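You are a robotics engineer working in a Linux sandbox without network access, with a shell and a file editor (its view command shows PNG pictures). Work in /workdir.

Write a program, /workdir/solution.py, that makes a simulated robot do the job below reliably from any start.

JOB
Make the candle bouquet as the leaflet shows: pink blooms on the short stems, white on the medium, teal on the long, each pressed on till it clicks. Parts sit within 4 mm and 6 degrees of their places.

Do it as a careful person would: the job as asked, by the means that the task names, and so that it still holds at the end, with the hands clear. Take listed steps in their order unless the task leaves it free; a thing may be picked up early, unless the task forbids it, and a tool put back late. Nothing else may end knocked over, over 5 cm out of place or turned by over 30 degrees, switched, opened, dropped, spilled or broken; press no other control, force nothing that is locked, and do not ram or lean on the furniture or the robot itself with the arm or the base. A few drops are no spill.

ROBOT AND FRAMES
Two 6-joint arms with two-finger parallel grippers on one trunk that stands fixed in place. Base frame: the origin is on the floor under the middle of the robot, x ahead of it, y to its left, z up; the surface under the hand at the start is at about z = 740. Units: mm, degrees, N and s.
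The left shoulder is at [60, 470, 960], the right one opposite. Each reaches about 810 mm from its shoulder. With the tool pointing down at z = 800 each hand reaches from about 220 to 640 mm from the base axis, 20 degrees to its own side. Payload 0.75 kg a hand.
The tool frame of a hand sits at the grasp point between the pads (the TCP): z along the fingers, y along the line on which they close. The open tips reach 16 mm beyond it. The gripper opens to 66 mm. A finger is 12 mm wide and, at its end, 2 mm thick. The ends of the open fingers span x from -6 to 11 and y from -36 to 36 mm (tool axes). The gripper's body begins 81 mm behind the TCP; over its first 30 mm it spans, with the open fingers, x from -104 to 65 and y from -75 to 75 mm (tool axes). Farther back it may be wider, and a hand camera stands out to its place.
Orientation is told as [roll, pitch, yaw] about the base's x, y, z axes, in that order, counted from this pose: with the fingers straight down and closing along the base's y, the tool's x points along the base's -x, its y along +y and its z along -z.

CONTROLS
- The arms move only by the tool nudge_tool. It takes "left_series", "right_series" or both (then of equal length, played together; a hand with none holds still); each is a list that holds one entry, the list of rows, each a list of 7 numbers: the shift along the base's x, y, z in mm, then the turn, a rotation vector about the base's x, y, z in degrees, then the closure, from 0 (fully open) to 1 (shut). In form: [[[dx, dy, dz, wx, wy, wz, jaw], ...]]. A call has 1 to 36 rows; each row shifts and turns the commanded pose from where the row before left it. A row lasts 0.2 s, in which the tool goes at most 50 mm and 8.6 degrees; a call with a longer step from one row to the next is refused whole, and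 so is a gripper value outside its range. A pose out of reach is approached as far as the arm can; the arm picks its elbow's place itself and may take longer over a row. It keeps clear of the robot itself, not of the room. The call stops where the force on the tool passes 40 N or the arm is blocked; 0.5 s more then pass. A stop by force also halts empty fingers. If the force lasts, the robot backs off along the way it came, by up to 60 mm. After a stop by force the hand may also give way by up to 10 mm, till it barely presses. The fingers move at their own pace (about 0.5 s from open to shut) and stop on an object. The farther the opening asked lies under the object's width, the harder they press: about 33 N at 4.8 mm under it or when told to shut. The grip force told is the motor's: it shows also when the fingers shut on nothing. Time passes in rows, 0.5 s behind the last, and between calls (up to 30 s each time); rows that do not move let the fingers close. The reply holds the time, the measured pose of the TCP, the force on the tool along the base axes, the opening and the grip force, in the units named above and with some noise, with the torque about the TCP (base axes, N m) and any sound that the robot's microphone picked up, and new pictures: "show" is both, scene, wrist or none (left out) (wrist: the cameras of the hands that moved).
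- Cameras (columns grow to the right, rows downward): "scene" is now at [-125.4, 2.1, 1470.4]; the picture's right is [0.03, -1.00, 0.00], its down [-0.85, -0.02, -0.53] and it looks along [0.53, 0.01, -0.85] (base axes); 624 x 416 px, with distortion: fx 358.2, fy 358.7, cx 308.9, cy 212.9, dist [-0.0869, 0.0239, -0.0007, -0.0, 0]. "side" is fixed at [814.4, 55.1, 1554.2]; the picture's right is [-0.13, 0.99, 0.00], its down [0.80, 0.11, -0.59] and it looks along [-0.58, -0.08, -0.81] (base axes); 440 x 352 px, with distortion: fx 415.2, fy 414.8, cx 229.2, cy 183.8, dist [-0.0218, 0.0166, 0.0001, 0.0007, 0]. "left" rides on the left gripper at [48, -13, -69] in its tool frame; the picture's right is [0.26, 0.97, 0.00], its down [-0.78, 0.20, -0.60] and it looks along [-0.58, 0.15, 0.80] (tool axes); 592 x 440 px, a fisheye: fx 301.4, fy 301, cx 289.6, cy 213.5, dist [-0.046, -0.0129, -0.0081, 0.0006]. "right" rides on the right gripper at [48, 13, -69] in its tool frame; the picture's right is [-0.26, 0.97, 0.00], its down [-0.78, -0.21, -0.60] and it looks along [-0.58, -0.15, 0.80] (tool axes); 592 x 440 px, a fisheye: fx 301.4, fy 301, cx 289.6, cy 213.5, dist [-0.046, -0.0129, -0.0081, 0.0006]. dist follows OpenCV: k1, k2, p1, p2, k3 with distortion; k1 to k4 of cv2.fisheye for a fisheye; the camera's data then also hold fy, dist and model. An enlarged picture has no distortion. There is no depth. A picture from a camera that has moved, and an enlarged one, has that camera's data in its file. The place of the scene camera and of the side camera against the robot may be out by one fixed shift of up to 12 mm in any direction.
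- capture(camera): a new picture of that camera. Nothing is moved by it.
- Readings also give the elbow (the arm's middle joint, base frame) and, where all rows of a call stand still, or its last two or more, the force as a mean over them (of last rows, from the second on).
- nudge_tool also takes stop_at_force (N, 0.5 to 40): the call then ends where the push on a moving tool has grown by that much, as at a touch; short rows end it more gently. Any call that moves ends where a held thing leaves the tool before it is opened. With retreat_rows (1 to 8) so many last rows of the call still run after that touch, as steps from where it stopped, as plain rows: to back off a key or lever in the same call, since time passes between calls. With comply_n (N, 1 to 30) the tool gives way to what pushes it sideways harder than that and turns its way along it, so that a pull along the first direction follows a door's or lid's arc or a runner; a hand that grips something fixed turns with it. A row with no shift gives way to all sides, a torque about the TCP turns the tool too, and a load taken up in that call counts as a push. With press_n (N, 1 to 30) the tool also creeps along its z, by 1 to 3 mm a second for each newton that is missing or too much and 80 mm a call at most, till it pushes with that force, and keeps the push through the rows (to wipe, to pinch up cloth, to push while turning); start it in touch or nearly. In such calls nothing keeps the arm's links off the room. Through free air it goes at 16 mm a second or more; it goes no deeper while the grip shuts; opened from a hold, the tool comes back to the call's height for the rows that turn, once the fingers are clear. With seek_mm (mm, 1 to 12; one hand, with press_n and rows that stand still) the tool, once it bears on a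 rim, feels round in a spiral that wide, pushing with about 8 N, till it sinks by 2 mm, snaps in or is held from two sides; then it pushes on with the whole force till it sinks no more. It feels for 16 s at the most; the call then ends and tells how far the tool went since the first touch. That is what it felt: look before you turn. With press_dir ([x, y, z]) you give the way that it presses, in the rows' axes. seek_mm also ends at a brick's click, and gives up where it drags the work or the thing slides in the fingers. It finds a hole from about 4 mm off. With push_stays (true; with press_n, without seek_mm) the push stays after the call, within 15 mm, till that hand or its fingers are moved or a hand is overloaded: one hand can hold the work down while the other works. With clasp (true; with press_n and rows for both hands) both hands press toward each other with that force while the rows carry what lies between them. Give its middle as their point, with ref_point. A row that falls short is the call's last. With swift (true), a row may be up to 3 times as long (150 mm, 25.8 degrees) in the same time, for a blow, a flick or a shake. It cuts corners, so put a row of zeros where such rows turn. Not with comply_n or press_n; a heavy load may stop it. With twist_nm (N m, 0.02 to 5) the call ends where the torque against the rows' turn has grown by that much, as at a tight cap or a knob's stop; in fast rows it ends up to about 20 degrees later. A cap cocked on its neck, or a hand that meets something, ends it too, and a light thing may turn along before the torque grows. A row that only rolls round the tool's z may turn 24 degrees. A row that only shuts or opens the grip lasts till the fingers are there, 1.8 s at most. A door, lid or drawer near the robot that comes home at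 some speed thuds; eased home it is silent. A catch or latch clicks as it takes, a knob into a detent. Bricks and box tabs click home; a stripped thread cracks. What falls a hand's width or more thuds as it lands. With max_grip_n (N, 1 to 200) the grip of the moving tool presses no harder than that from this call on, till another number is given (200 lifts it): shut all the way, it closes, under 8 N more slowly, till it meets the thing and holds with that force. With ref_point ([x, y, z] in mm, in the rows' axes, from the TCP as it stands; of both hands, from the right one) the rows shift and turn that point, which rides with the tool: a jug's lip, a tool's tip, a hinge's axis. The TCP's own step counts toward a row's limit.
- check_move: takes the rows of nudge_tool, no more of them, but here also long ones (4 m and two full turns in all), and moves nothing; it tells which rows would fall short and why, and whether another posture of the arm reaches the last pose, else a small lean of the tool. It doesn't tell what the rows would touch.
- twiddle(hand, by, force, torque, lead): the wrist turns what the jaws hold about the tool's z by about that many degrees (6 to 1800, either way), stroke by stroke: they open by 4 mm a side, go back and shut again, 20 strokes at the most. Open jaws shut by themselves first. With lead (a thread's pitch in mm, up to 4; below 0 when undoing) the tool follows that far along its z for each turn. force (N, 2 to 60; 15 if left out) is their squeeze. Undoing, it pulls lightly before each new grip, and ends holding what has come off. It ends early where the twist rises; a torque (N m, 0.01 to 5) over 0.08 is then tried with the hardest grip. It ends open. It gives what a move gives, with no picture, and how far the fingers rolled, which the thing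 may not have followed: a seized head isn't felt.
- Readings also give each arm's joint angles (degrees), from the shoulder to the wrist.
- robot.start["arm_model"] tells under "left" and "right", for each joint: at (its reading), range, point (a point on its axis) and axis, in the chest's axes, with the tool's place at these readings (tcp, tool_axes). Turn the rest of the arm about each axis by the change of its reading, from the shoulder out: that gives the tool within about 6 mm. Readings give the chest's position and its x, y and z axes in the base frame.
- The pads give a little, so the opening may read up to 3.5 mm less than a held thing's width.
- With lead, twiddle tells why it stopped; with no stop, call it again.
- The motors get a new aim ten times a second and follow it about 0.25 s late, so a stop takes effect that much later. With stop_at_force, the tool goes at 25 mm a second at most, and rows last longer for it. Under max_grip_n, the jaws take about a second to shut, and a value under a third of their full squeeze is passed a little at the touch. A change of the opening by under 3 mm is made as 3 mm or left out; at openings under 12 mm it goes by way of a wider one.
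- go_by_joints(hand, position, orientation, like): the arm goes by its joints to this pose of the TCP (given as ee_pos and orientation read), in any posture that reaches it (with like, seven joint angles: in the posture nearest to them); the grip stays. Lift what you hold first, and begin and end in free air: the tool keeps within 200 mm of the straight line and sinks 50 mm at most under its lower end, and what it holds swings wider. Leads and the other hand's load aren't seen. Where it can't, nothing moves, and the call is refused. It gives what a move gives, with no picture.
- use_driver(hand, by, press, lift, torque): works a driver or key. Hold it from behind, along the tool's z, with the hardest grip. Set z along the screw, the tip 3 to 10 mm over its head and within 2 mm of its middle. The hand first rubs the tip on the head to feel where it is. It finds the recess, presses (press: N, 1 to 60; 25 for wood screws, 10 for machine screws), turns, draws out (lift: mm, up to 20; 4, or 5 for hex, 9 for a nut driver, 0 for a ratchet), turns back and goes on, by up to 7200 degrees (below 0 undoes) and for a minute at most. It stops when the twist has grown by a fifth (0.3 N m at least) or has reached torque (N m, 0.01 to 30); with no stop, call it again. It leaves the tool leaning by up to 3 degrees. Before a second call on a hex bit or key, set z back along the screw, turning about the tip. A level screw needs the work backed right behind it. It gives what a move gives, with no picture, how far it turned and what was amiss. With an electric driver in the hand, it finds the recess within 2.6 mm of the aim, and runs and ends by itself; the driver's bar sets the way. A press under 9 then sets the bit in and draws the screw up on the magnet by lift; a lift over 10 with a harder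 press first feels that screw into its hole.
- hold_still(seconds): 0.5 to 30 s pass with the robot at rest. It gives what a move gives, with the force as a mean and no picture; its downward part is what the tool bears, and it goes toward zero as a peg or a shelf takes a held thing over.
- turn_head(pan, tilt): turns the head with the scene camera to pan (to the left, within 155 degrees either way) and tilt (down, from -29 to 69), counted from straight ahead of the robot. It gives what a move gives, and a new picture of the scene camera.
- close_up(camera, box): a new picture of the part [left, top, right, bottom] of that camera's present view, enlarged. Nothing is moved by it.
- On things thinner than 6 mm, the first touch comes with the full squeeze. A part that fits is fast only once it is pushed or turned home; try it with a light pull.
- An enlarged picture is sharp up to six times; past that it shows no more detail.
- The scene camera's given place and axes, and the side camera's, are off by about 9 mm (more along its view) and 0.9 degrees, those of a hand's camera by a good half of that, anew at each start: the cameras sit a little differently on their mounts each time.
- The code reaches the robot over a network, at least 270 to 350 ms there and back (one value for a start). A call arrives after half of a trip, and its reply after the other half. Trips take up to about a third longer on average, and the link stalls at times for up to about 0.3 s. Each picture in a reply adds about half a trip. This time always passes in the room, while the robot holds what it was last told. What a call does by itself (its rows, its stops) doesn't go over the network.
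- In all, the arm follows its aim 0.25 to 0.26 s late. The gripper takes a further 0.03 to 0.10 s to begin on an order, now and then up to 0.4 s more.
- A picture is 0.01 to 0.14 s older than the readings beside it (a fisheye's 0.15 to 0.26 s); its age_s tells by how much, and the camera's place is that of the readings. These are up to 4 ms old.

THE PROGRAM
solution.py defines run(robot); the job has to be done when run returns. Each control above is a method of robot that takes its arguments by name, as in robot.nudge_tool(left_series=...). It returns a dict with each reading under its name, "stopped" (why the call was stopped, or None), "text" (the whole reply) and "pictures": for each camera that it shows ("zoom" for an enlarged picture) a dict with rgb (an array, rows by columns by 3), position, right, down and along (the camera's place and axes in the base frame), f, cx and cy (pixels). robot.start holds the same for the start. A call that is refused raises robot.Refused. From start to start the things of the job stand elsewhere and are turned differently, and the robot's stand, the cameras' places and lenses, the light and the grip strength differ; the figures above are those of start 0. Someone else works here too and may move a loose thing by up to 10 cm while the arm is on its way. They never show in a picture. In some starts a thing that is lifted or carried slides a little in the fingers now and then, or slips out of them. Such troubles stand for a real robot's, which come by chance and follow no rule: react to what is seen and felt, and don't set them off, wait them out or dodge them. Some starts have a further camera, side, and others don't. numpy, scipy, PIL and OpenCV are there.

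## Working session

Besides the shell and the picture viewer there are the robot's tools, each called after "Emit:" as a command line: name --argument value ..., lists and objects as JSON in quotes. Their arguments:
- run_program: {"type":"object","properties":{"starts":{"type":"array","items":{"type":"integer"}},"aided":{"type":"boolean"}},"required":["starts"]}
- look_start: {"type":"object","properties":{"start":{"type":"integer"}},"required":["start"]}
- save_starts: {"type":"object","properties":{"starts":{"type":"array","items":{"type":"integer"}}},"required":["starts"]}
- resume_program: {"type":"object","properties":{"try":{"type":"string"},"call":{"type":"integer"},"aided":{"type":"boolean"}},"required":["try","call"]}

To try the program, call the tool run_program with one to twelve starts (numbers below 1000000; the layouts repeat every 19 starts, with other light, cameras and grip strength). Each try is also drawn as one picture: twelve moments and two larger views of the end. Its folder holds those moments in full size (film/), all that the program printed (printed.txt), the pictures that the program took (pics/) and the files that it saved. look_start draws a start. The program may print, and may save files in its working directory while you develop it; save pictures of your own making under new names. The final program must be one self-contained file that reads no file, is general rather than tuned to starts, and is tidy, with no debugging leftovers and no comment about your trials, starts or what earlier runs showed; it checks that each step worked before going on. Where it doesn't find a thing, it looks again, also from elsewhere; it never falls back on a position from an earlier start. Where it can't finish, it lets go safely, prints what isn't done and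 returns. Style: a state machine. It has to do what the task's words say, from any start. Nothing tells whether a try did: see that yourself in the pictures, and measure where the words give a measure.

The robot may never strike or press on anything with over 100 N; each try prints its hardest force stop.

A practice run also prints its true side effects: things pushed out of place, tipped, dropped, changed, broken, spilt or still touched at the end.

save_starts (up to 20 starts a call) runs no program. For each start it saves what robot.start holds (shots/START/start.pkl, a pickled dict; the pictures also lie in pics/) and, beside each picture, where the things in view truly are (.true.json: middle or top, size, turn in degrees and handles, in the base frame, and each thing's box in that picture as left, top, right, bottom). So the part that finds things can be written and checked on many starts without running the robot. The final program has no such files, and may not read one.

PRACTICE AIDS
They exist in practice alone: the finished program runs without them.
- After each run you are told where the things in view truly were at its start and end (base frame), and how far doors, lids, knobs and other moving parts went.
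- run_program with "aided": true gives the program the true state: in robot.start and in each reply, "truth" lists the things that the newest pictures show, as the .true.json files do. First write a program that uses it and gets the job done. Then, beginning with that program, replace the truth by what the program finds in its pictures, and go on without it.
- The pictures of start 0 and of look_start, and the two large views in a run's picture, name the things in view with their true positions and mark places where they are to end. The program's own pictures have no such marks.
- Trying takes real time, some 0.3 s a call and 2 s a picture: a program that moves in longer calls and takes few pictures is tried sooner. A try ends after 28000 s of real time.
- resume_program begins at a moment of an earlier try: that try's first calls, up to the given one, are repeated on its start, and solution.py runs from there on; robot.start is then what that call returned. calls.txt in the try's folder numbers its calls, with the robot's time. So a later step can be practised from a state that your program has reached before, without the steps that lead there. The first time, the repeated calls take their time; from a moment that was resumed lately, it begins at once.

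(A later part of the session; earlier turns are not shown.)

```bash
cd /workdir && ls -la src dev && wc -l src/*.py
```

```text
dev:
total 592
drwxr-xr-x 3 agent agent   4096 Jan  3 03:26 .
drwxr-xr-x 8 agent agent   4096 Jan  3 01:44 ..
-rw-r--r-- 1 agent agent   1453 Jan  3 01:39 a2.py
-rw-r--r-- 1 agent agent   3632 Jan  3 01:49 a3.py
-rw-r--r-- 1 agent agent   1959 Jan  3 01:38 an.py
-rw-r--r-- 1 agent agent   1877 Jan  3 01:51 an2.py
-rw-r--r-- 1 agent agent   4491 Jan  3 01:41 base.py
-rw-r--r-- 1 agent agent    628 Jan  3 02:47 common.py
-rw-r--r-- 1 agent agent    326 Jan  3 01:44 dbg.py
-rw-r--r-- 1 agent agent    679 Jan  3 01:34 e1.py
-rw-r--r-- 1 agent agent   1605 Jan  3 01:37 e2.py
-rw-r--r-- 1 agent agent   1351 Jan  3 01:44 e3.py
-rw-r--r-- 1 agent agent   3207 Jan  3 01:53 e4.py
-rw-r--r-- 1 agent agent   1699 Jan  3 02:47 e5.py
-rw-r--r-- 1 agent agent   1152 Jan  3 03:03 e6.py
-rw-r--r-- 1 agent agent   2467 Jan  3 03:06 e7.py
-rw-r--r-- 1 agent agent   1145 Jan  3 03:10 e8.py
-rw-r--r-- 1 agent agent    973 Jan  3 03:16 e9.py
-rw-r--r-- 1 agent agent 513314 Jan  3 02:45 m.png
-rw-r--r-- 1 agent agent    935 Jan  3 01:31 montage.py
-rw-r--r-- 1 agent agent   1519 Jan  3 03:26 plantest.py
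drwxr-xr-x 2 agent agent   4096 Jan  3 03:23 src_v0

src:
total 64
drwxr-xr-x 2 agent agent  4096 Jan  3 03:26 .
drwxr-xr-x 8 agent agent  4096 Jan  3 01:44 ..
-rw-r--r-- 1 agent agent  2377 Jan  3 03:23 a_head.py
-rw-r--r-- 1 agent agent  7739 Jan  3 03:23 b_arm.py
-rw-r--r-- 1 agent agent 14164 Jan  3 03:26 c_vision.py
-rw-r--r-- 1 agent agent  6102 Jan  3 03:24 d_parts.py
-rw-r--r-- 1 agent agent  4853 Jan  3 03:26 e_scene.py
-rw-r--r-- 1 agent agent  9574 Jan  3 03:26 f_plan.py
   86 src/a_head.py
  152 src/b_arm.py
  273 src/c_vision.py
  115 src/d_parts.py
   97 src/e_scene.py
  178 src/f_plan.py
  901 total
```

```bash
cd /workdir && cat src/a_head.py src/b_arm.py
```

```text
"""Builds the candle bouquet: stems into the planter, blooms onto the stems, in the leaflet's order."""
import copy
import itertools

import cv2
import numpy as np
from scipy.ndimage import map_coordinates
from scipy.optimize import least_squares
from scipy.spatial.transform import Rotation

# ---------------------------------------------------------------- small geometry (mm, degrees)

UP = np.array([0.0, 0.0, 1.0])
TOOL_DOWN = np.diag([-1.0, 1.0, -1.0])


def rot(vector):
    return cv2.Rodrigues(np.radians(np.asarray(vector, float)))[0]


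def rotvec(matrix):
    return np.degrees(Rotation.from_matrix(matrix).as_rotvec())


def unit(v):
    return v / np.maximum(np.linalg.norm(v, axis=-1, keepdims=True), 1e-9)


def wrap(angle, period=360.0):
    return (angle + period / 2) % period - period / 2


def heading(azimuth):
    return np.array([np.cos(np.radians(azimuth)), np.sin(np.radians(azimuth)), 0.0])


def azimuth_of(v):
    return np.degrees(np.arctan2(v[1], v[0]))


def angle_between(a, b):
    return np.degrees(np.arccos(np.clip(unit(a) @ unit(b), -1, 1)))


def turn_onto(a, b):
    """The smallest rotation that takes direction a to direction b."""
    return rot(unit(np.cross(a, b)) * angle_between(a, b))


def attitude(azimuth, tilt):
    """Tool axes with level jaws and the fingers leaning by tilt from straight down toward azimuth."""
    return rot([0, 0, azimuth]) @ rot([0, -tilt, 0]) @ TOOL_DOWN


class Pose:
    """A rigid placement: a @ b chains placements, a(points) maps points."""

    def __init__(self, p=(0, 0, 0), R=np.eye(3)):
        self.p, self.R = np.array(p, float), np.array(R, float)

    def __matmul__(self, other):
        return Pose(self(other.p), self.R @ other.R)

    def __call__(self, points):
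        return np.asarray(points, float) @ self.R.T + self.p

    def inv(self):
        return Pose(-self.p @ self.R, self.R.T)

    def shifted(self, d):
        return Pose(self.p + d, self.R)

    def nudged(self, x):
        """Shifted by x[:3] and turned about its own origin by x[3:], along the outer axes."""
        return Pose(self.p + x[:3], rot(x[3:6]) @ self.R)

    def turned(self, R):
        return Pose(self.p, R @ self.R)

    def minus(self, other):
        return np.r_[self.p - other.p, rotvec(self.R @ other.R.T)]


class Trouble(Exception):
    """A step didn't work; it may be tried again."""

# ---------------------------------------------------------------- arms

HANDS = ("left", "right")
SIDE = {"left": 1.0, "right": -1.0}
OTHER = {"left": "right", "right": "left"}
SHOULDER = {"left": np.array([60.0, 470.0, 960.0]), "right": np.array([60.0, -470.0, 960.0])}
UPPER_ARM, FOREARM, HAND_LENGTH, ELBOW_OFFSET = 305.85, 300.0, 199.7, 11.23
LONGEST_REACH = 589.0
FLANGE = np.array([[0.0, 0.0, 1.0], [0.0, 1.0, 0.0], [-1.0, 0.0, 0.0]])
JOINT_LOW = np.array([-170.0, -100.0, 15.0, -170.0, -100.0, -170.0])
JOINT_HIGH = np.array([170.0, 67.0, 170.0, 170.0, 121.0, 170.0])
FRICTION_BAND = np.array([0.16, 0.68, 0.43, 0.15, 0.2, 0.18])
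STIFFNESS = np.array([1.15, 4.2, 6.4, 0.6, 1.8, 0.6])  # N m per degree
FULL_OPENING = 66.0


def forward(hand, q):
    """The tool's pose at joint angles q."""
    s = SIDE[hand]
    waist = rot([0, 0, -s * q[0]])
    elbow = SHOULDER[hand] + UPPER_ARM * (waist @ rot([0, q[1] + ELBOW_OFFSET, 0]))[:, 2]
    forearm = waist @ rot([0, q[1] + q[2] - 90, 0])
    R = forearm @ rot([-s * q[3], 0, 0]) @ rot([0, q[4], 0]) @ rot([-s * q[5], 0, 0]) @ FLANGE
    return Pose(elbow + FOREARM * forearm[:, 0] + HAND_LENGTH * R[:, 2], R)


def wrist_of(hand, pose):
    """The wrist's place, counted from the shoulder."""
    return pose.p - HAND_LENGTH * pose.R[..., 2] - SHOULDER[hand]


def inverse(hand, pose, like=None):
    """Elbow-up joint angles for one pose or many, with the wrist nearest to like; NaN beyond the arm's length."""
    s, w = SIDE[hand], wrist_of(hand, pose)
    d = np.linalg.norm(w, axis=-1)
    d = np.where((d > 30) & (d < UPPER_ARM + FOREARM), d, np.nan)
    waist = np.arctan2(w[..., 1], w[..., 0])
    lean = np.arctan2(np.hypot(w[..., 0], w[..., 1]), w[..., 2]) - np.arccos((UPPER_ARM**2 + d * d - FOREARM**2) / (2 * UPPER_ARM * d))
    bend = np.arccos((d * d - UPPER_ARM**2 - FOREARM**2) / (2 * UPPER_ARM * FOREARM))
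    across = np.stack([-np.sin(waist), np.cos(waist), 0 * waist], axis=-1)
    along = np.stack([np.cos(waist) * np.sin(lean + bend), np.sin(waist) * np.sin(lean + bend), np.cos(lean + bend)], axis=-1)
    M = np.stack([along, across, np.cross(along, across)], axis=-2) @ pose.R @ FLANGE.T
    q = np.degrees(np.stack([-s * waist, lean, bend, -s * np.arctan2(M[..., 1, 0], -M[..., 2, 0]),
                             np.arccos(np.clip(M[..., 0, 0], -1, 1)), -s * np.arctan2(M[..., 0, 1], M[..., 0, 2])], axis=-1))
    q += [0, -ELBOW_OFFSET, ELBOW_OFFSET, 0, 0, 0]
    flipped = wrap(q * [1, 1, 1, 1, -1, 1] + [0, 0, 0, 180, 0, 180])
    if like is None:
        flip = np.abs(q[..., 3]) > 90
    else:
        flip = np.abs(flipped - like).sum(axis=-1) < np.abs(q - like).sum(axis=-1)
    return np.where(flip[..., None], flipped, q)


def reaches(hand, pose, like=None):
    q = inverse(hand, pose, like)
    return np.all((q > JOINT_LOW) & (q < JOINT_HIGH), axis=-1) & (np.linalg.norm(wrist_of(hand, pose), axis=-1) < LONGEST_REACH)


class Arm:
    """One arm. Its joints are springs that stick, so commands lead them by a friction band and by the load."""

    def __init__(self, robot, hand):
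        self.robot, self.hand = robot, hand
        self.band, self.slack = FRICTION_BAND.copy(), np.zeros(6)
        self.jaw, self.sounds = 0.0, ""
        self.read(robot.start)

    def read(self, reply):
        name = self.hand + "_"
        turn = Rotation.from_euler("xyz", reply[name + "orientation"], degrees=True).as_matrix()
        self.pose = Pose(reply[name + "ee_pos"], turn @ TOOL_DOWN)
        told = np.array(reply[name + "joint angles"])[[0, 1, 3, 4, 5, 6]]
        exact = inverse(self.hand, self.pose, told)
        self.q = exact if np.abs(exact - told).max() < 1.0 else told
        self.width = reply[name + "grip_width"]
        self.force = np.array(reply.get(name + "mean force", reply[name + "force"]))
        self.sounds += str(reply.get("heard", ""))
        return reply

    def check(self, reply):
        """Takes in a move's reply. A move that was cut short leaves the command at the measured pose."""
        self.read(reply)
        if reply["stopped"] or any("out of reach" in key for key in reply):
            self.slack = np.zeros(6)
            raise Trouble(f"the {self.hand} arm's move ended early: {reply['stopped'] or 'out of reach'}")

    def play(self, rows):
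        rows = [[float(v) for v in row] + [float(self.jaw)] for row in rows]
        self.check(self.robot.nudge_tool(**{self.hand + "_series": [rows]}))

    def grip(self, opening):
        self.jaw = 1 - opening / FULL_OPENING
        self.play([np.zeros(6)] * 2)

    def swing(self, q):
        """Goes by the joints, which also gets past the wrist's straight position."""
        pose = forward(self.hand, q)
        angles = Rotation.from_matrix(pose.R @ TOOL_DOWN).as_euler("xyz", degrees=True)
        try:
            self.check(self.robot.go_by_joints(hand=self.hand, position=pose.p.tolist(), orientation=angles.tolist(),
                                               like=np.insert(q, 2, 0.0).tolist()))
        except self.robot.Refused as refusal:
            raise Trouble(f"the {self.hand} arm can't go there: {refusal}")
        self.slack = np.clip(q - self.q, -self.band, self.band)

    def line(self, goal, stride=16.0):
        """Goes straight to a pose, by stride mm a row."""
        start, q, slack = self.pose, self.q, self.slack
        way = goal.minus(start)
        count = int(np.clip(np.ceil(max(np.linalg.norm(way[:3]) / stride, np.linalg.norm(way[3:]) / 3.0)), 2, 35))
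        command, previous, rows = forward(self.hand, q + slack), q, []
        for step in range(1, count + 1):
            waypoint = inverse(self.hand, start.nudged(way * step / count), previous)
            if np.isnan(waypoint).any():
                raise Trouble(f"the {self.hand} arm doesn't reach")
            slack = np.where(np.abs(waypoint - previous) > 0.02 / count, self.band * np.sign(waypoint - previous), slack)
            following = forward(self.hand, waypoint + slack)
            rows.append(following.minus(command))
            command, previous = following, waypoint
        self.play(rows + [np.zeros(6)])
        lead = previous + slack - self.q
        moved = np.abs(self.q - q) > 0.12
        surprise = np.clip(lead - slack, -0.4, 0.4) * moved
        self.band = np.clip(self.band + 0.15 * surprise * np.sign(slack) * (slack * self.slack < -0.5 * self.band**2),
                            0.4 * FRICTION_BAND, 2.5 * FRICTION_BAND)
        self.slack = np.where(moved, slack + 0.4 * surprise, np.clip(lead, -1.3 * self.band, 1.3 * self.band))

    def settle(self, goal, within=0.7, tries=3, stride=16.0):
        for _ in range(tries):
            self.line(goal, stride)
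            miss = goal.minus(self.pose)
            if np.linalg.norm(miss[:3] * [1, 1, 0.4]) < within and np.linalg.norm(miss[3:]) < 1.0:
                break

    def lean(self, command):
        """Moves the command from where it leads the joints now to these joint angles."""
        q = self.q
        self.play([forward(self.hand, command).minus(forward(self.hand, q + self.slack)) / 3] * 3 + [np.zeros(6)] * 2)
        self.slack = command - self.q

    def push(self, aim, force):
        """Bears straight down with about this force, at the place and in the attitude of aim."""
        q = inverse(self.hand, Pose([*aim.p[:2], self.pose.p[2]], aim.R), self.q)
        pose = forward(self.hand, q)
        levers = np.array([forward(self.hand, q + 0.01 * e).p[2] - pose.p[2] for e in np.eye(6)]) * np.degrees(0.1)
        sinking = inverse(self.hand, pose.shifted(-2 * UP), q) - q
        self.lean(q - force * levers / STIFFNESS + self.band * np.clip(sinking / 0.05, -1, 1))

    def relax(self):
        self.lean(self.q)
```

```bash
cd /workdir && cat src/c_vision.py src/d_parts.py
```

```text
# ---------------------------------------------------------------- pictures and outline fitting


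class View:
    """A picture with its camera. Points are in the frame of that camera's readings."""

    def __init__(self, picture, mount=None):
        self.picture = picture
        self.cam = Pose(picture["position"], np.array([picture["right"], picture["down"], picture["along"]]).T)
        if mount is not None:
            self.cam = self.cam @ mount
        self.rgb = cv2.GaussianBlur(np.asarray(picture["rgb"], np.float32), (0, 0), 0.7)
        self.size = np.array(self.rgb.shape[1::-1])
        self.focal = np.array([picture["f"], picture.get("fy", picture["f"])])
        self.centre = np.array([picture["cx"], picture["cy"]])
        self.fisheye = picture.get("model") == "fisheye"
        self.dist = np.array(picture.get("dist", np.zeros(5)), float)
        self.hsv, self.tints = cv2.split(cv2.cvtColor(self.rgb, cv2.COLOR_RGB2HSV)), {}

    def within(self, pose):
        """The same picture, with points counted in the frame of that pose."""
        view = copy.copy(self)
        view.cam = pose.inv() @ self.cam
        return view

    def bend(self, v):
        """The lens's stretch at angle v (fisheye) or at radius v."""
        k = self.dist[:4] if self.fisheye else [self.dist[0], self.dist[1], self.dist[4]]
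        return 1 + sum(c * v ** (2 * i + 2) for i, c in enumerate(k))

    def project(self, points):
        X = (np.asarray(points, float) - self.cam.p) @ self.cam.R
        r = np.hypot(X[..., 0], X[..., 1]) + 1e-9
        v = np.minimum(np.arctan2(r, X[..., 2]), 1.3) if self.fisheye else np.minimum(r / np.maximum(X[..., 2], 1e-3), 5.0)
        return X[..., :2] * (v * self.bend(v) / r)[..., None] * self.focal + self.centre

    def rays(self, pixels):
        xy = (np.asarray(pixels, float) - self.centre) / self.focal
        v = d = np.linalg.norm(xy, axis=-1, keepdims=True) + 1e-9
        for _ in range(15):
            v = d / self.bend(v)
        angle = v if self.fisheye else np.arctan(v)
        return np.concatenate([xy / d * np.sin(angle), np.cos(angle)], axis=-1) @ self.cam.R.T

    def on_level(self, pixels, z):
        rays = self.rays(pixels)
        return self.cam.p + rays * ((z - self.cam.p[2]) / np.minimum(rays[..., 2:], -1e-3))

    def shows(self, pixels, margin=2):
        inside = np.all((pixels >= margin) & (pixels < self.size - 1 - margin), axis=-1)
        return inside & (np.linalg.norm(pixels - self.centre, axis=-1) < 0.96 * self.focal[0]) if self.fisheye else inside

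    def sample(self, image, pixels):
        where = [pixels[..., 1], pixels[..., 0]]
        if image.ndim == 2:
            return map_coordinates(image, where, order=1, mode="nearest")
        return np.stack([map_coordinates(image[..., c], where, order=1, mode="nearest") for c in range(3)], axis=-1)

    def tint(self, name):
        """How well each pixel matches a colour, from 0 to 1."""
        if name not in self.tints:
            hue, saturation, value = self.hsv
            if name == "any":
                match = np.ones_like(hue)
            elif name == "dark":
                match = ramp(value, 110, 70) * ramp(value * saturation, 35, 22)
            elif name == "white":
                match = ramp(saturation, 0.36, 0.26) * ramp(value, 45, 75)
            else:
                middle, spread, least = HUES[name]
                match = ramp(np.abs(wrap(hue - middle)), spread + 5, spread - 5) * ramp(saturation, least - 0.06, least + 0.06)
                match *= ramp(value * saturation, 3, 8)
            self.tints[name] = match.astype(np.float32)
        return self.tints[name]

    def tint_at(self, name, points):
        pixels = self.project(points)
        return self.sample(self.tint(name), pixels) * self.shows(pixels, 0)


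HUES = {"green": (100, 42, 0.28), "teal": (183, 22, 0.35), "pink": (340, 22, 0.25), "yellow": (47, 13, 0.50), "gold": (45, 25, 0.48)}


def ramp(x, zero, one):
    return np.clip((x - zero) / (one - zero), 0, 1)


class Outline:
    """Edge points of a thing in its own frame, each with a direction pointing out of the coloured side."""

    def __init__(self, points, outward, inside, outside=None, step=0):
        self.points, self.outward = np.asarray(points, float), np.broadcast_to(outward, np.shape(points))
        self.inside, self.outside, self.step = inside, outside, step


def straight_edge(a, b, count, outward, eye, *colours, **options):
    points = np.linspace(a, b, count)
    across = unit(np.cross(np.subtract(b, a), points - eye))
    return Outline(points, across * np.sign(across @ np.asarray(outward, float))[:, None], *colours, **options)


def ring(radius, z, count):
    angles = np.arange(count) * 2 * np.pi / count
    radial = np.c_[np.cos(angles), np.sin(angles), np.zeros(count)]
    return radius * radial + z * UP, radial


def silhouette(profile, eye, colour, spacing=1.5, low=-np.inf, high=np.inf):
    """The outline, seen from eye, of a solid turned about z; profile lists (z, radius) upward."""
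    profile = np.asarray(profile, float)
    points, tangents = [], []
    for (z0, r0), (z1, r1) in zip(profile, profile[1:]):
        count = max(1, int(np.hypot(z1 - z0, r1 - r0) / spacing))
        z = z0 + (np.arange(count) + 0.5) / count * (z1 - z0)
        slope = (r1 - r0) / max(z1 - z0, 1e-6)
        r = r0 + slope * (z - z0)
        cosine = (r + slope * (eye[2] - z)) / np.hypot(eye[0], eye[1])
        for side in (-1, 1):
            angle = np.arctan2(eye[1], eye[0]) + side * np.arccos(np.clip(cosine, -1, 1))
            radial = np.c_[np.cos(angle), np.sin(angle), 0 * z]
            points.append((radial * r[:, None] + z[:, None] * UP)[np.abs(cosine) < 1])
            tangents.append((radial * slope + UP)[np.abs(cosine) < 1])
    for z, r in profile:
        rim, radial = ring(r, z, max(16, int(2 * np.pi * r / min(spacing, 1.0))))
        points.append(rim)
        tangents.append(np.cross(UP, radial))
    points, tangents = np.vstack(points), np.vstack(tangents)
    sight = unit(points - eye)
    across = unit(np.cross(tangents, sight))
    depth = np.linspace(-1, 1, 161) ** 3 * 3 * profile[:, 1].max()

    def blocked(through):
        probe = through[:, None] + sight[:, None] * depth[None, :, None]
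        solid = np.interp(probe[..., 2], profile[:, 0], profile[:, 1], left=-1, right=-1)
        return (np.hypot(probe[..., 0], probe[..., 1]) < solid).any(axis=1)

    ahead, behind = blocked(points + 0.06 * across), blocked(points - 0.25 * across)
    behind_near, ahead_far = blocked(points - 0.06 * across), blocked(points + 0.25 * across)
    sign = (behind & ~ahead).astype(float) - (ahead_far & ~behind_near)
    keep = (sign != 0) & (points[:, 2] >= low) & (points[:, 2] <= high)
    return Outline(points[keep], (across * sign[:, None])[keep], colour)


def image_normals(view, pose, outline):
    points = pose(outline.points)
    pixels = view.project(points)
    outward = outline.outward @ pose.R.T
    along = view.project(points + 0.1 * unit(np.cross(outward, points - view.cam.p))) - pixels
    normals = unit(along[:, ::-1] * [1, -1])
    scale = np.sum((view.project(points + 0.1 * outward) - pixels) * normals, axis=1) / 0.1
    return pixels, normals * np.sign(scale)[:, None], np.maximum(np.abs(scale), 1e-3)


def edge_match(view, outline, inner, outer):
    """How much the colours at these pixels look like the two sides of the outline."""
    match = view.sample(view.tint(outline.inside), inner)
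    if outline.outside:
        return match * view.sample(view.tint(outline.outside), outer)
    return match * (1 - view.sample(view.tint(outline.inside), outer))


def find_edges(view, pose, outline, reach):
    """Searches across the outline for its edge, up to reach mm. Gives pixels, normals, px per mm and found flags."""
    pixels, normals, scale = image_normals(view, pose, outline)
    half = float(np.clip(reach * np.median(scale), 2.0, 60.0))
    offsets = np.arange(-half - 1, half + 1.01, 0.5)
    line = pixels[:, None] + offsets[None, :, None] * normals[:, None]
    rgb = view.sample(view.rgb, line)
    change = rgb[:, 2:] - rgb[:, :-2]
    slope = np.linalg.norm(change, axis=-1)
    if outline.step:
        slope = slope * (outline.step * change.sum(axis=-1) > 0)
    gap = 2.2 * normals[:, None]
    match = edge_match(view, outline, line[:, 1:-1] - gap, line[:, 1:-1] + gap)
    peak = (slope[:, 1:-1] >= slope[:, :-2]) & (slope[:, 1:-1] > slope[:, 2:])
    strength = slope[:, 1:-1] / (np.linalg.norm(rgb[:, 2:-2], axis=-1) + 40)
    score = peak * match[:, 1:-1] * np.sqrt(np.minimum(strength, 0.2)) * (strength > 0.012) * (1 - 0.4 * (offsets[2:-2] / half) ** 2)
    best, rows = score.argmax(axis=1) + 1, np.arange(len(pixels))
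    a, b, c = slope[rows, best - 1], slope[rows, best], slope[rows, best + 1]
    offset = offsets[best + 1] + 0.25 * np.clip((c - a) / np.maximum(2 * b - a - c, 1e-6), -1, 1)
    edges = pixels + offset[:, None] * normals
    shown = view.shows(pixels, 3)
    return edges, normals, scale, shown & view.shows(edges, 3) & (score.max(axis=1) > 0) & (match[rows, best] > 0.3), shown


class Fit:
    """A thing's pose fitted to its outlines in some pictures, from a guess with a given spread or covariance."""

    def __init__(self, views, outlines_from, guess, spread, reaches):
        self.pose = guess
        self.covariance = np.diag(np.square(spread)) if np.ndim(spread) == 1 else spread
        self.count, self.share = 0, 0.0
        prior = np.linalg.inv(self.covariance)
        for reach in reaches:
            residuals, jacobians, noises, shown_count = [], [], [], 0
            for view in views:
                for outline in outlines_from(self.pose.inv()(view.cam.p)):
                    if not len(outline.points):
                        continue
                    edges, normals, scale, found, shown = find_edges(view, self.pose, outline, reach)
                    shown_count += shown.sum()
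                    points, edges, normals, scale = outline.points[found], edges[found], normals[found], scale[found]

                    def misfit(x):
                        return np.sum((view.project(self.pose.nudged(x)(points)) - edges) * normals, axis=1) / scale

                    residuals.append(misfit(np.zeros(6)))
                    jacobians.append(np.array([(misfit(0.05 * e) - residuals[-1]) / 0.05 for e in np.eye(6)]).T)
                    noises.append(np.hypot(0.35 / scale, 0.06))
            if sum(len(r) for r in residuals) < 6:
                self.count, self.share = 0, 0.0
                return
            r, J, noise = np.concatenate(residuals), np.vstack(jacobians), np.concatenate(noises)
            drift, x = self.pose.minus(guess), np.zeros(6)
            for width in reach * np.array([0.6, 0.4, 0.3, 0.2, 0.15, 0.12, 0.1, 0.1]):
                sigma = np.maximum(noise, width)
                weight = 0.25 / sigma**2 / (1 + ((r + J @ x) / (1.5 * sigma)) ** 2) ** 2
                information = J.T @ (J * weight[:, None]) + prior
                x = -np.linalg.solve(information, J.T @ (weight * r) + prior @ drift)
            self.pose, self.covariance = self.pose.nudged(x), np.linalg.inv(information)
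            self.count = int(np.sum(np.abs(r + J @ x) < 3 * noise))
            self.share = self.count / max(shown_count, 1)


def best_shift(views, outlines_from, guess, shifts, gap=3.0):
    """The shifted guess whose outlines match the pictures' colours best, and that match from 0 to 1."""
    total, count = np.zeros(len(shifts)), 0
    for view in views:
        for outline in outlines_from(guess.inv()(view.cam.p)):
            if outline.step or not len(outline.points):
                continue
            pixels, normals, _ = image_normals(view, guess, outline)
            count += view.shows(pixels).sum()
            pixels = view.project(guess(outline.points)[None] + shifts[:, None])
            total += np.sum(edge_match(view, outline, pixels - gap * normals, pixels + gap * normals) * view.shows(pixels), axis=1)
    return guess.shifted(shifts[total.argmax()]), total.max() / max(count, 1)


def shift_grid(reach, step, heights=(0,)):
    """Level shifts within a circle, at some heights."""
    grid = np.arange(-(reach // step), reach // step + 1) * step
    shifts = np.stack(np.meshgrid(grid, grid, heights), axis=-1).reshape(-1, 3).astype(float)
    return shifts[np.hypot(shifts[:, 0], shifts[:, 1]) <= reach]


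def shifts_across(view, point, reach, step, depths=(0,)):
    """A grid of shifts across the line of sight to a point, at some depths along it."""
    return shift_grid(reach, step, depths) @ turn_onto(view.cam.R[:, 2], point - view.cam.p).dot(view.cam.R).T


def enlarge(robot, camera, view, points, mount=None, margin=8.0):
    """A close-up of the part of a camera's view that holds these points."""
    pixels = np.clip(view.project(points), 0, view.size - 1)
    shape = np.ones(2) if view.fisheye else view.size / view.size[0]
    half = shape * np.clip(np.max((np.ptp(pixels, axis=0) / 2 + margin) / shape), view.size[0] / 12, np.min(view.size / shape) / 2)
    middle = np.clip((pixels.min(axis=0) + pixels.max(axis=0)) / 2, half, view.size - half)
    box = np.round(np.r_[middle - half, middle + half]).astype(int)
    return View(robot.close_up(camera=camera, box=box.tolist())["pictures"]["zoom"], mount)


def stitch(views, mount):
    """One picture made of close-ups of the same camera."""
    focal = min(view.focal[0] for view in views)
    low = np.min([-view.centre * focal / view.focal for view in views], axis=0)
    size = (np.max([(view.size - view.centre) * focal / view.focal for view in views], axis=0) - low).astype(int)
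    canvas = np.zeros((size[1], size[0], 3), np.uint8)
    for view in views:
        scale = focal / view.focal
        cv2.warpAffine(np.ascontiguousarray(view.picture["rgb"], np.uint8), np.c_[np.diag(scale), -view.centre * scale - low],
                       canvas.shape[1::-1], canvas, cv2.INTER_LINEAR, cv2.BORDER_TRANSPARENT)
    return View(dict(views[0].picture, rgb=canvas, f=focal, fy=focal, cx=-low[0], cy=-low[1]), mount)


# ---------------------------------------------------------------- the parts' shapes

TABLE_Z = 740.0
PLANTER_HALF, PLANTER_HEIGHT, HOLE_PITCH, HOLE_DEPTH = 60.0, 60.0, 36.0, 40.0
STRIPE_TOP, STRIPE_BOTTOM, STRIPE_HALF = -23.5, -39.5, 60.4
HOLES = np.array([[0, 0, 0], [1, 1, 0], [-1, 1, 0], [-1, -1, 0], [1, -1, 0]]) * HOLE_PITCH
STEM_LENGTH = {"short": 94.0, "medium": 124.0, "long": 154.0}
BLOOM_FOR = {"short": "pink", "medium": "white", "long": "teal"}
PEG_LENGTH = 9.0
RACK_ORDER, RACK_PITCH, RACK_HEIGHT, RACK_FLOOR = ("short", "short", "medium", "medium", "long"), 45.3, 40.0, 5.0
BLOOM_RADIUS, DISC_HEIGHT, WICK_HEIGHT = 23.0, 25.0, 33.0
DISC_PROFILE = [(24.0, 6.15), (25.3, 6.0), (26.0, 0.8)]
CALYX_PROFILE = [(0.0, 13.8), (10.0, 18.8), (10.5, 21.0), (18.0, 23.0)]
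LEAFLET_HALF, LEAFLET_HEIGHT, LEAFLET_LEAN = 210.0, 282.0, 20.0


def finger_outlines(eye):
    """Silhouette edges of the two open fingers in the tool frame."""
    outlines = []
    for side in (-1, 1):
        near, far, base, outer, flank = (np.array([x, side * (y + FULL_OPENING / 2), z]) for x, y, z in (
            (4.65, 0, 16), (-4.65, 0, 16), (-15, 0, -32.8), (4.65, 2.2, 16), (12.5, 19.1, -22.8)))
        edges = [(outer, flank, 16, (1, side, 1)), (near, far, 8, (0, -side, 1)), (far, base, 16, (-1, -side, 0))]
        for a, b, count, outward in edges[:2] if side * eye[1] > 0 else edges:
            outlines.append(straight_edge(a + 0.1 * (b - a), b - 0.1 * (b - a), count, outward, eye, "dark"))
    return outlines


def stem_outlines(length, low=-np.inf, high=np.inf, spacing=1.5):
    """A stem's frame has its origin at the foot."""
    profile = [(0, 1.2), (4, 3), (length - 16, 3), (length - 11, 7), (length - 9, 7), (length - 8.99, 3), (length - 2, 3), (length, 2)]
    return lambda eye: [silhouette(profile, eye, "green", spacing, low, high)]


def disc_outlines(eye):
    """The yellow middle of a bloom. A bloom's frame has its origin at the mouth of the socket."""
    return [silhouette(DISC_PROFILE, eye, "gold", spacing=0.6)]


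def bloom_outlines(eye):
    return disc_outlines(eye) + [silhouette(CALYX_PROFILE, eye, "green", spacing=1.0, high=7.0)]


def planter_outlines(free_holes=()):
    """The planter's frame has its origin in the middle of the top."""

    def outlines_from(eye):
        outlines, half = [], PLANTER_HALF
        faces = [heading(90 * k) for k in range(4)]
        facing = [(eye - half * n) @ n / np.linalg.norm(eye - half * n) for n in faces]
        for k, n in enumerate(faces):
            t = np.cross(UP, n)
            a, b = half * n - 0.94 * half * t, half * n + 0.94 * half * t
            if facing[k] < -0.02:
                outlines.append(straight_edge(a, b, 24, n - UP * 1e-3, eye, "white"))
            if facing[k] > 0.12:
                outlines.append(straight_edge(a, b, 16, -UP, eye, "white", "white", step=-1))
                for z, outward in ((STRIPE_TOP, UP), (STRIPE_BOTTOM, -UP)):
                    shift = z * UP + (STRIPE_HALF - half) * n
                    outlines.append(straight_edge(a + shift, b + shift, 20, outward, eye, "teal", "white"))
                for side in (-1, 1):
                    if facing[(k + side) % 4] < -0.02:
                        corner = half * (n + side * t)
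                        outlines.append(straight_edge(corner - 2 * UP, corner + (STRIPE_TOP + 2) * UP, 6, side * t, eye, "white"))
                        outlines.append(straight_edge(corner + (STRIPE_TOP - 2) * UP, corner + (STRIPE_BOTTOM + 2) * UP, 6, side * t, eye, "teal"))
        for hole in HOLES[list(free_holes)]:
            sight = unit(eye - hole)
            if sight[2] > 0.55:
                rim, radial = ring(3.3, -2.0, 14)
                seen = (radial @ sight < 0.1) | (sight[2] > 0.76)
                outlines.append(Outline(hole + rim[seen], radial[seen], "any", "white", step=1))
        return outlines

    return outlines_from


def leaflet_outlines(eye):
    """The foot of the leaflet's face. Its frame lies in the middle of that edge, with x pointing away from the reader."""
    slant, end = rot([0, LEAFLET_LEAN, 0])[:, 2], np.array([0, LEAFLET_HALF, 0])
    return [straight_edge(-0.97 * end, 0.97 * end, 30, (-1, 0, 0), eye, "white")] + [
        straight_edge(side * end + 8 * slant, side * end + 70 * slant, 6, side * end, eye, "white") for side in (-1, 1)]


class Solid:
    """Room that a thing takes up: a box with these half sizes, grown sideways by radius."""

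    def __init__(self, pose, half, radius=0.0):
        self.pose, self.half, self.radius = pose, np.array(half, np.float32), radius

    def distance(self, points):
        over = np.abs((points - self.pose.p.astype(np.float32)) @ self.pose.R.astype(np.float32)) - self.half
        x, y, z = over[..., 0], over[..., 1], over[..., 2]
        side = np.hypot(np.maximum(x, 0), np.maximum(y, 0)) + np.minimum(np.maximum(x, y), 0) - self.radius
        return np.hypot(np.maximum(side, 0), np.maximum(z, 0)) + np.minimum(np.maximum(side, z), 0)

    def hides(self, points, eye):
        """Whether it stands between each point and the eye."""
        steps = np.arange(4.0, 420.0, 8.0)[:, None]
        return np.any(self.distance(points[..., None, :] + steps * unit(eye - points)[..., None, :]) < 1, axis=-1)


def column(foot, height, radius):
    return Solid(Pose(foot + UP * height / 2), (0, 0, height / 2), radius)


def hand_spheres(hand, opening):
    """Rows of x, y, z and radius in the tool frame that cover a hand."""
    finger = [(0, 1, 12, 5), (3, 3, 2, 5.5), (4, 7, -9, 7.5), (5, 11, -22, 10), (9, 15, -38, 14), (12, 20, -58, 17), (10, 25, -74, 17)]
    spheres = {(a * x, b * (opening / 2 + y), z, r) for x, y, z, r in finger for a in (-1, 1) for b in (-1, 1)}
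    spheres |= {(x, y, -93, 16) for x in (-9, 9) for y in np.linspace(-62, 62, 6)}
    camera = -13 * SIDE[hand]
    spheres |= {(48, camera, -69, 12), (53, camera, -82, 14), (32, camera, -88, 12), (-85, 8, -120, 28), (-85, -8, -120, 28), (-45, 0, -115, 20)}
    return np.array(sorted(spheres | {(-4, 0, z, 36) for z in (-125, -160, -195)}), np.float32)
```

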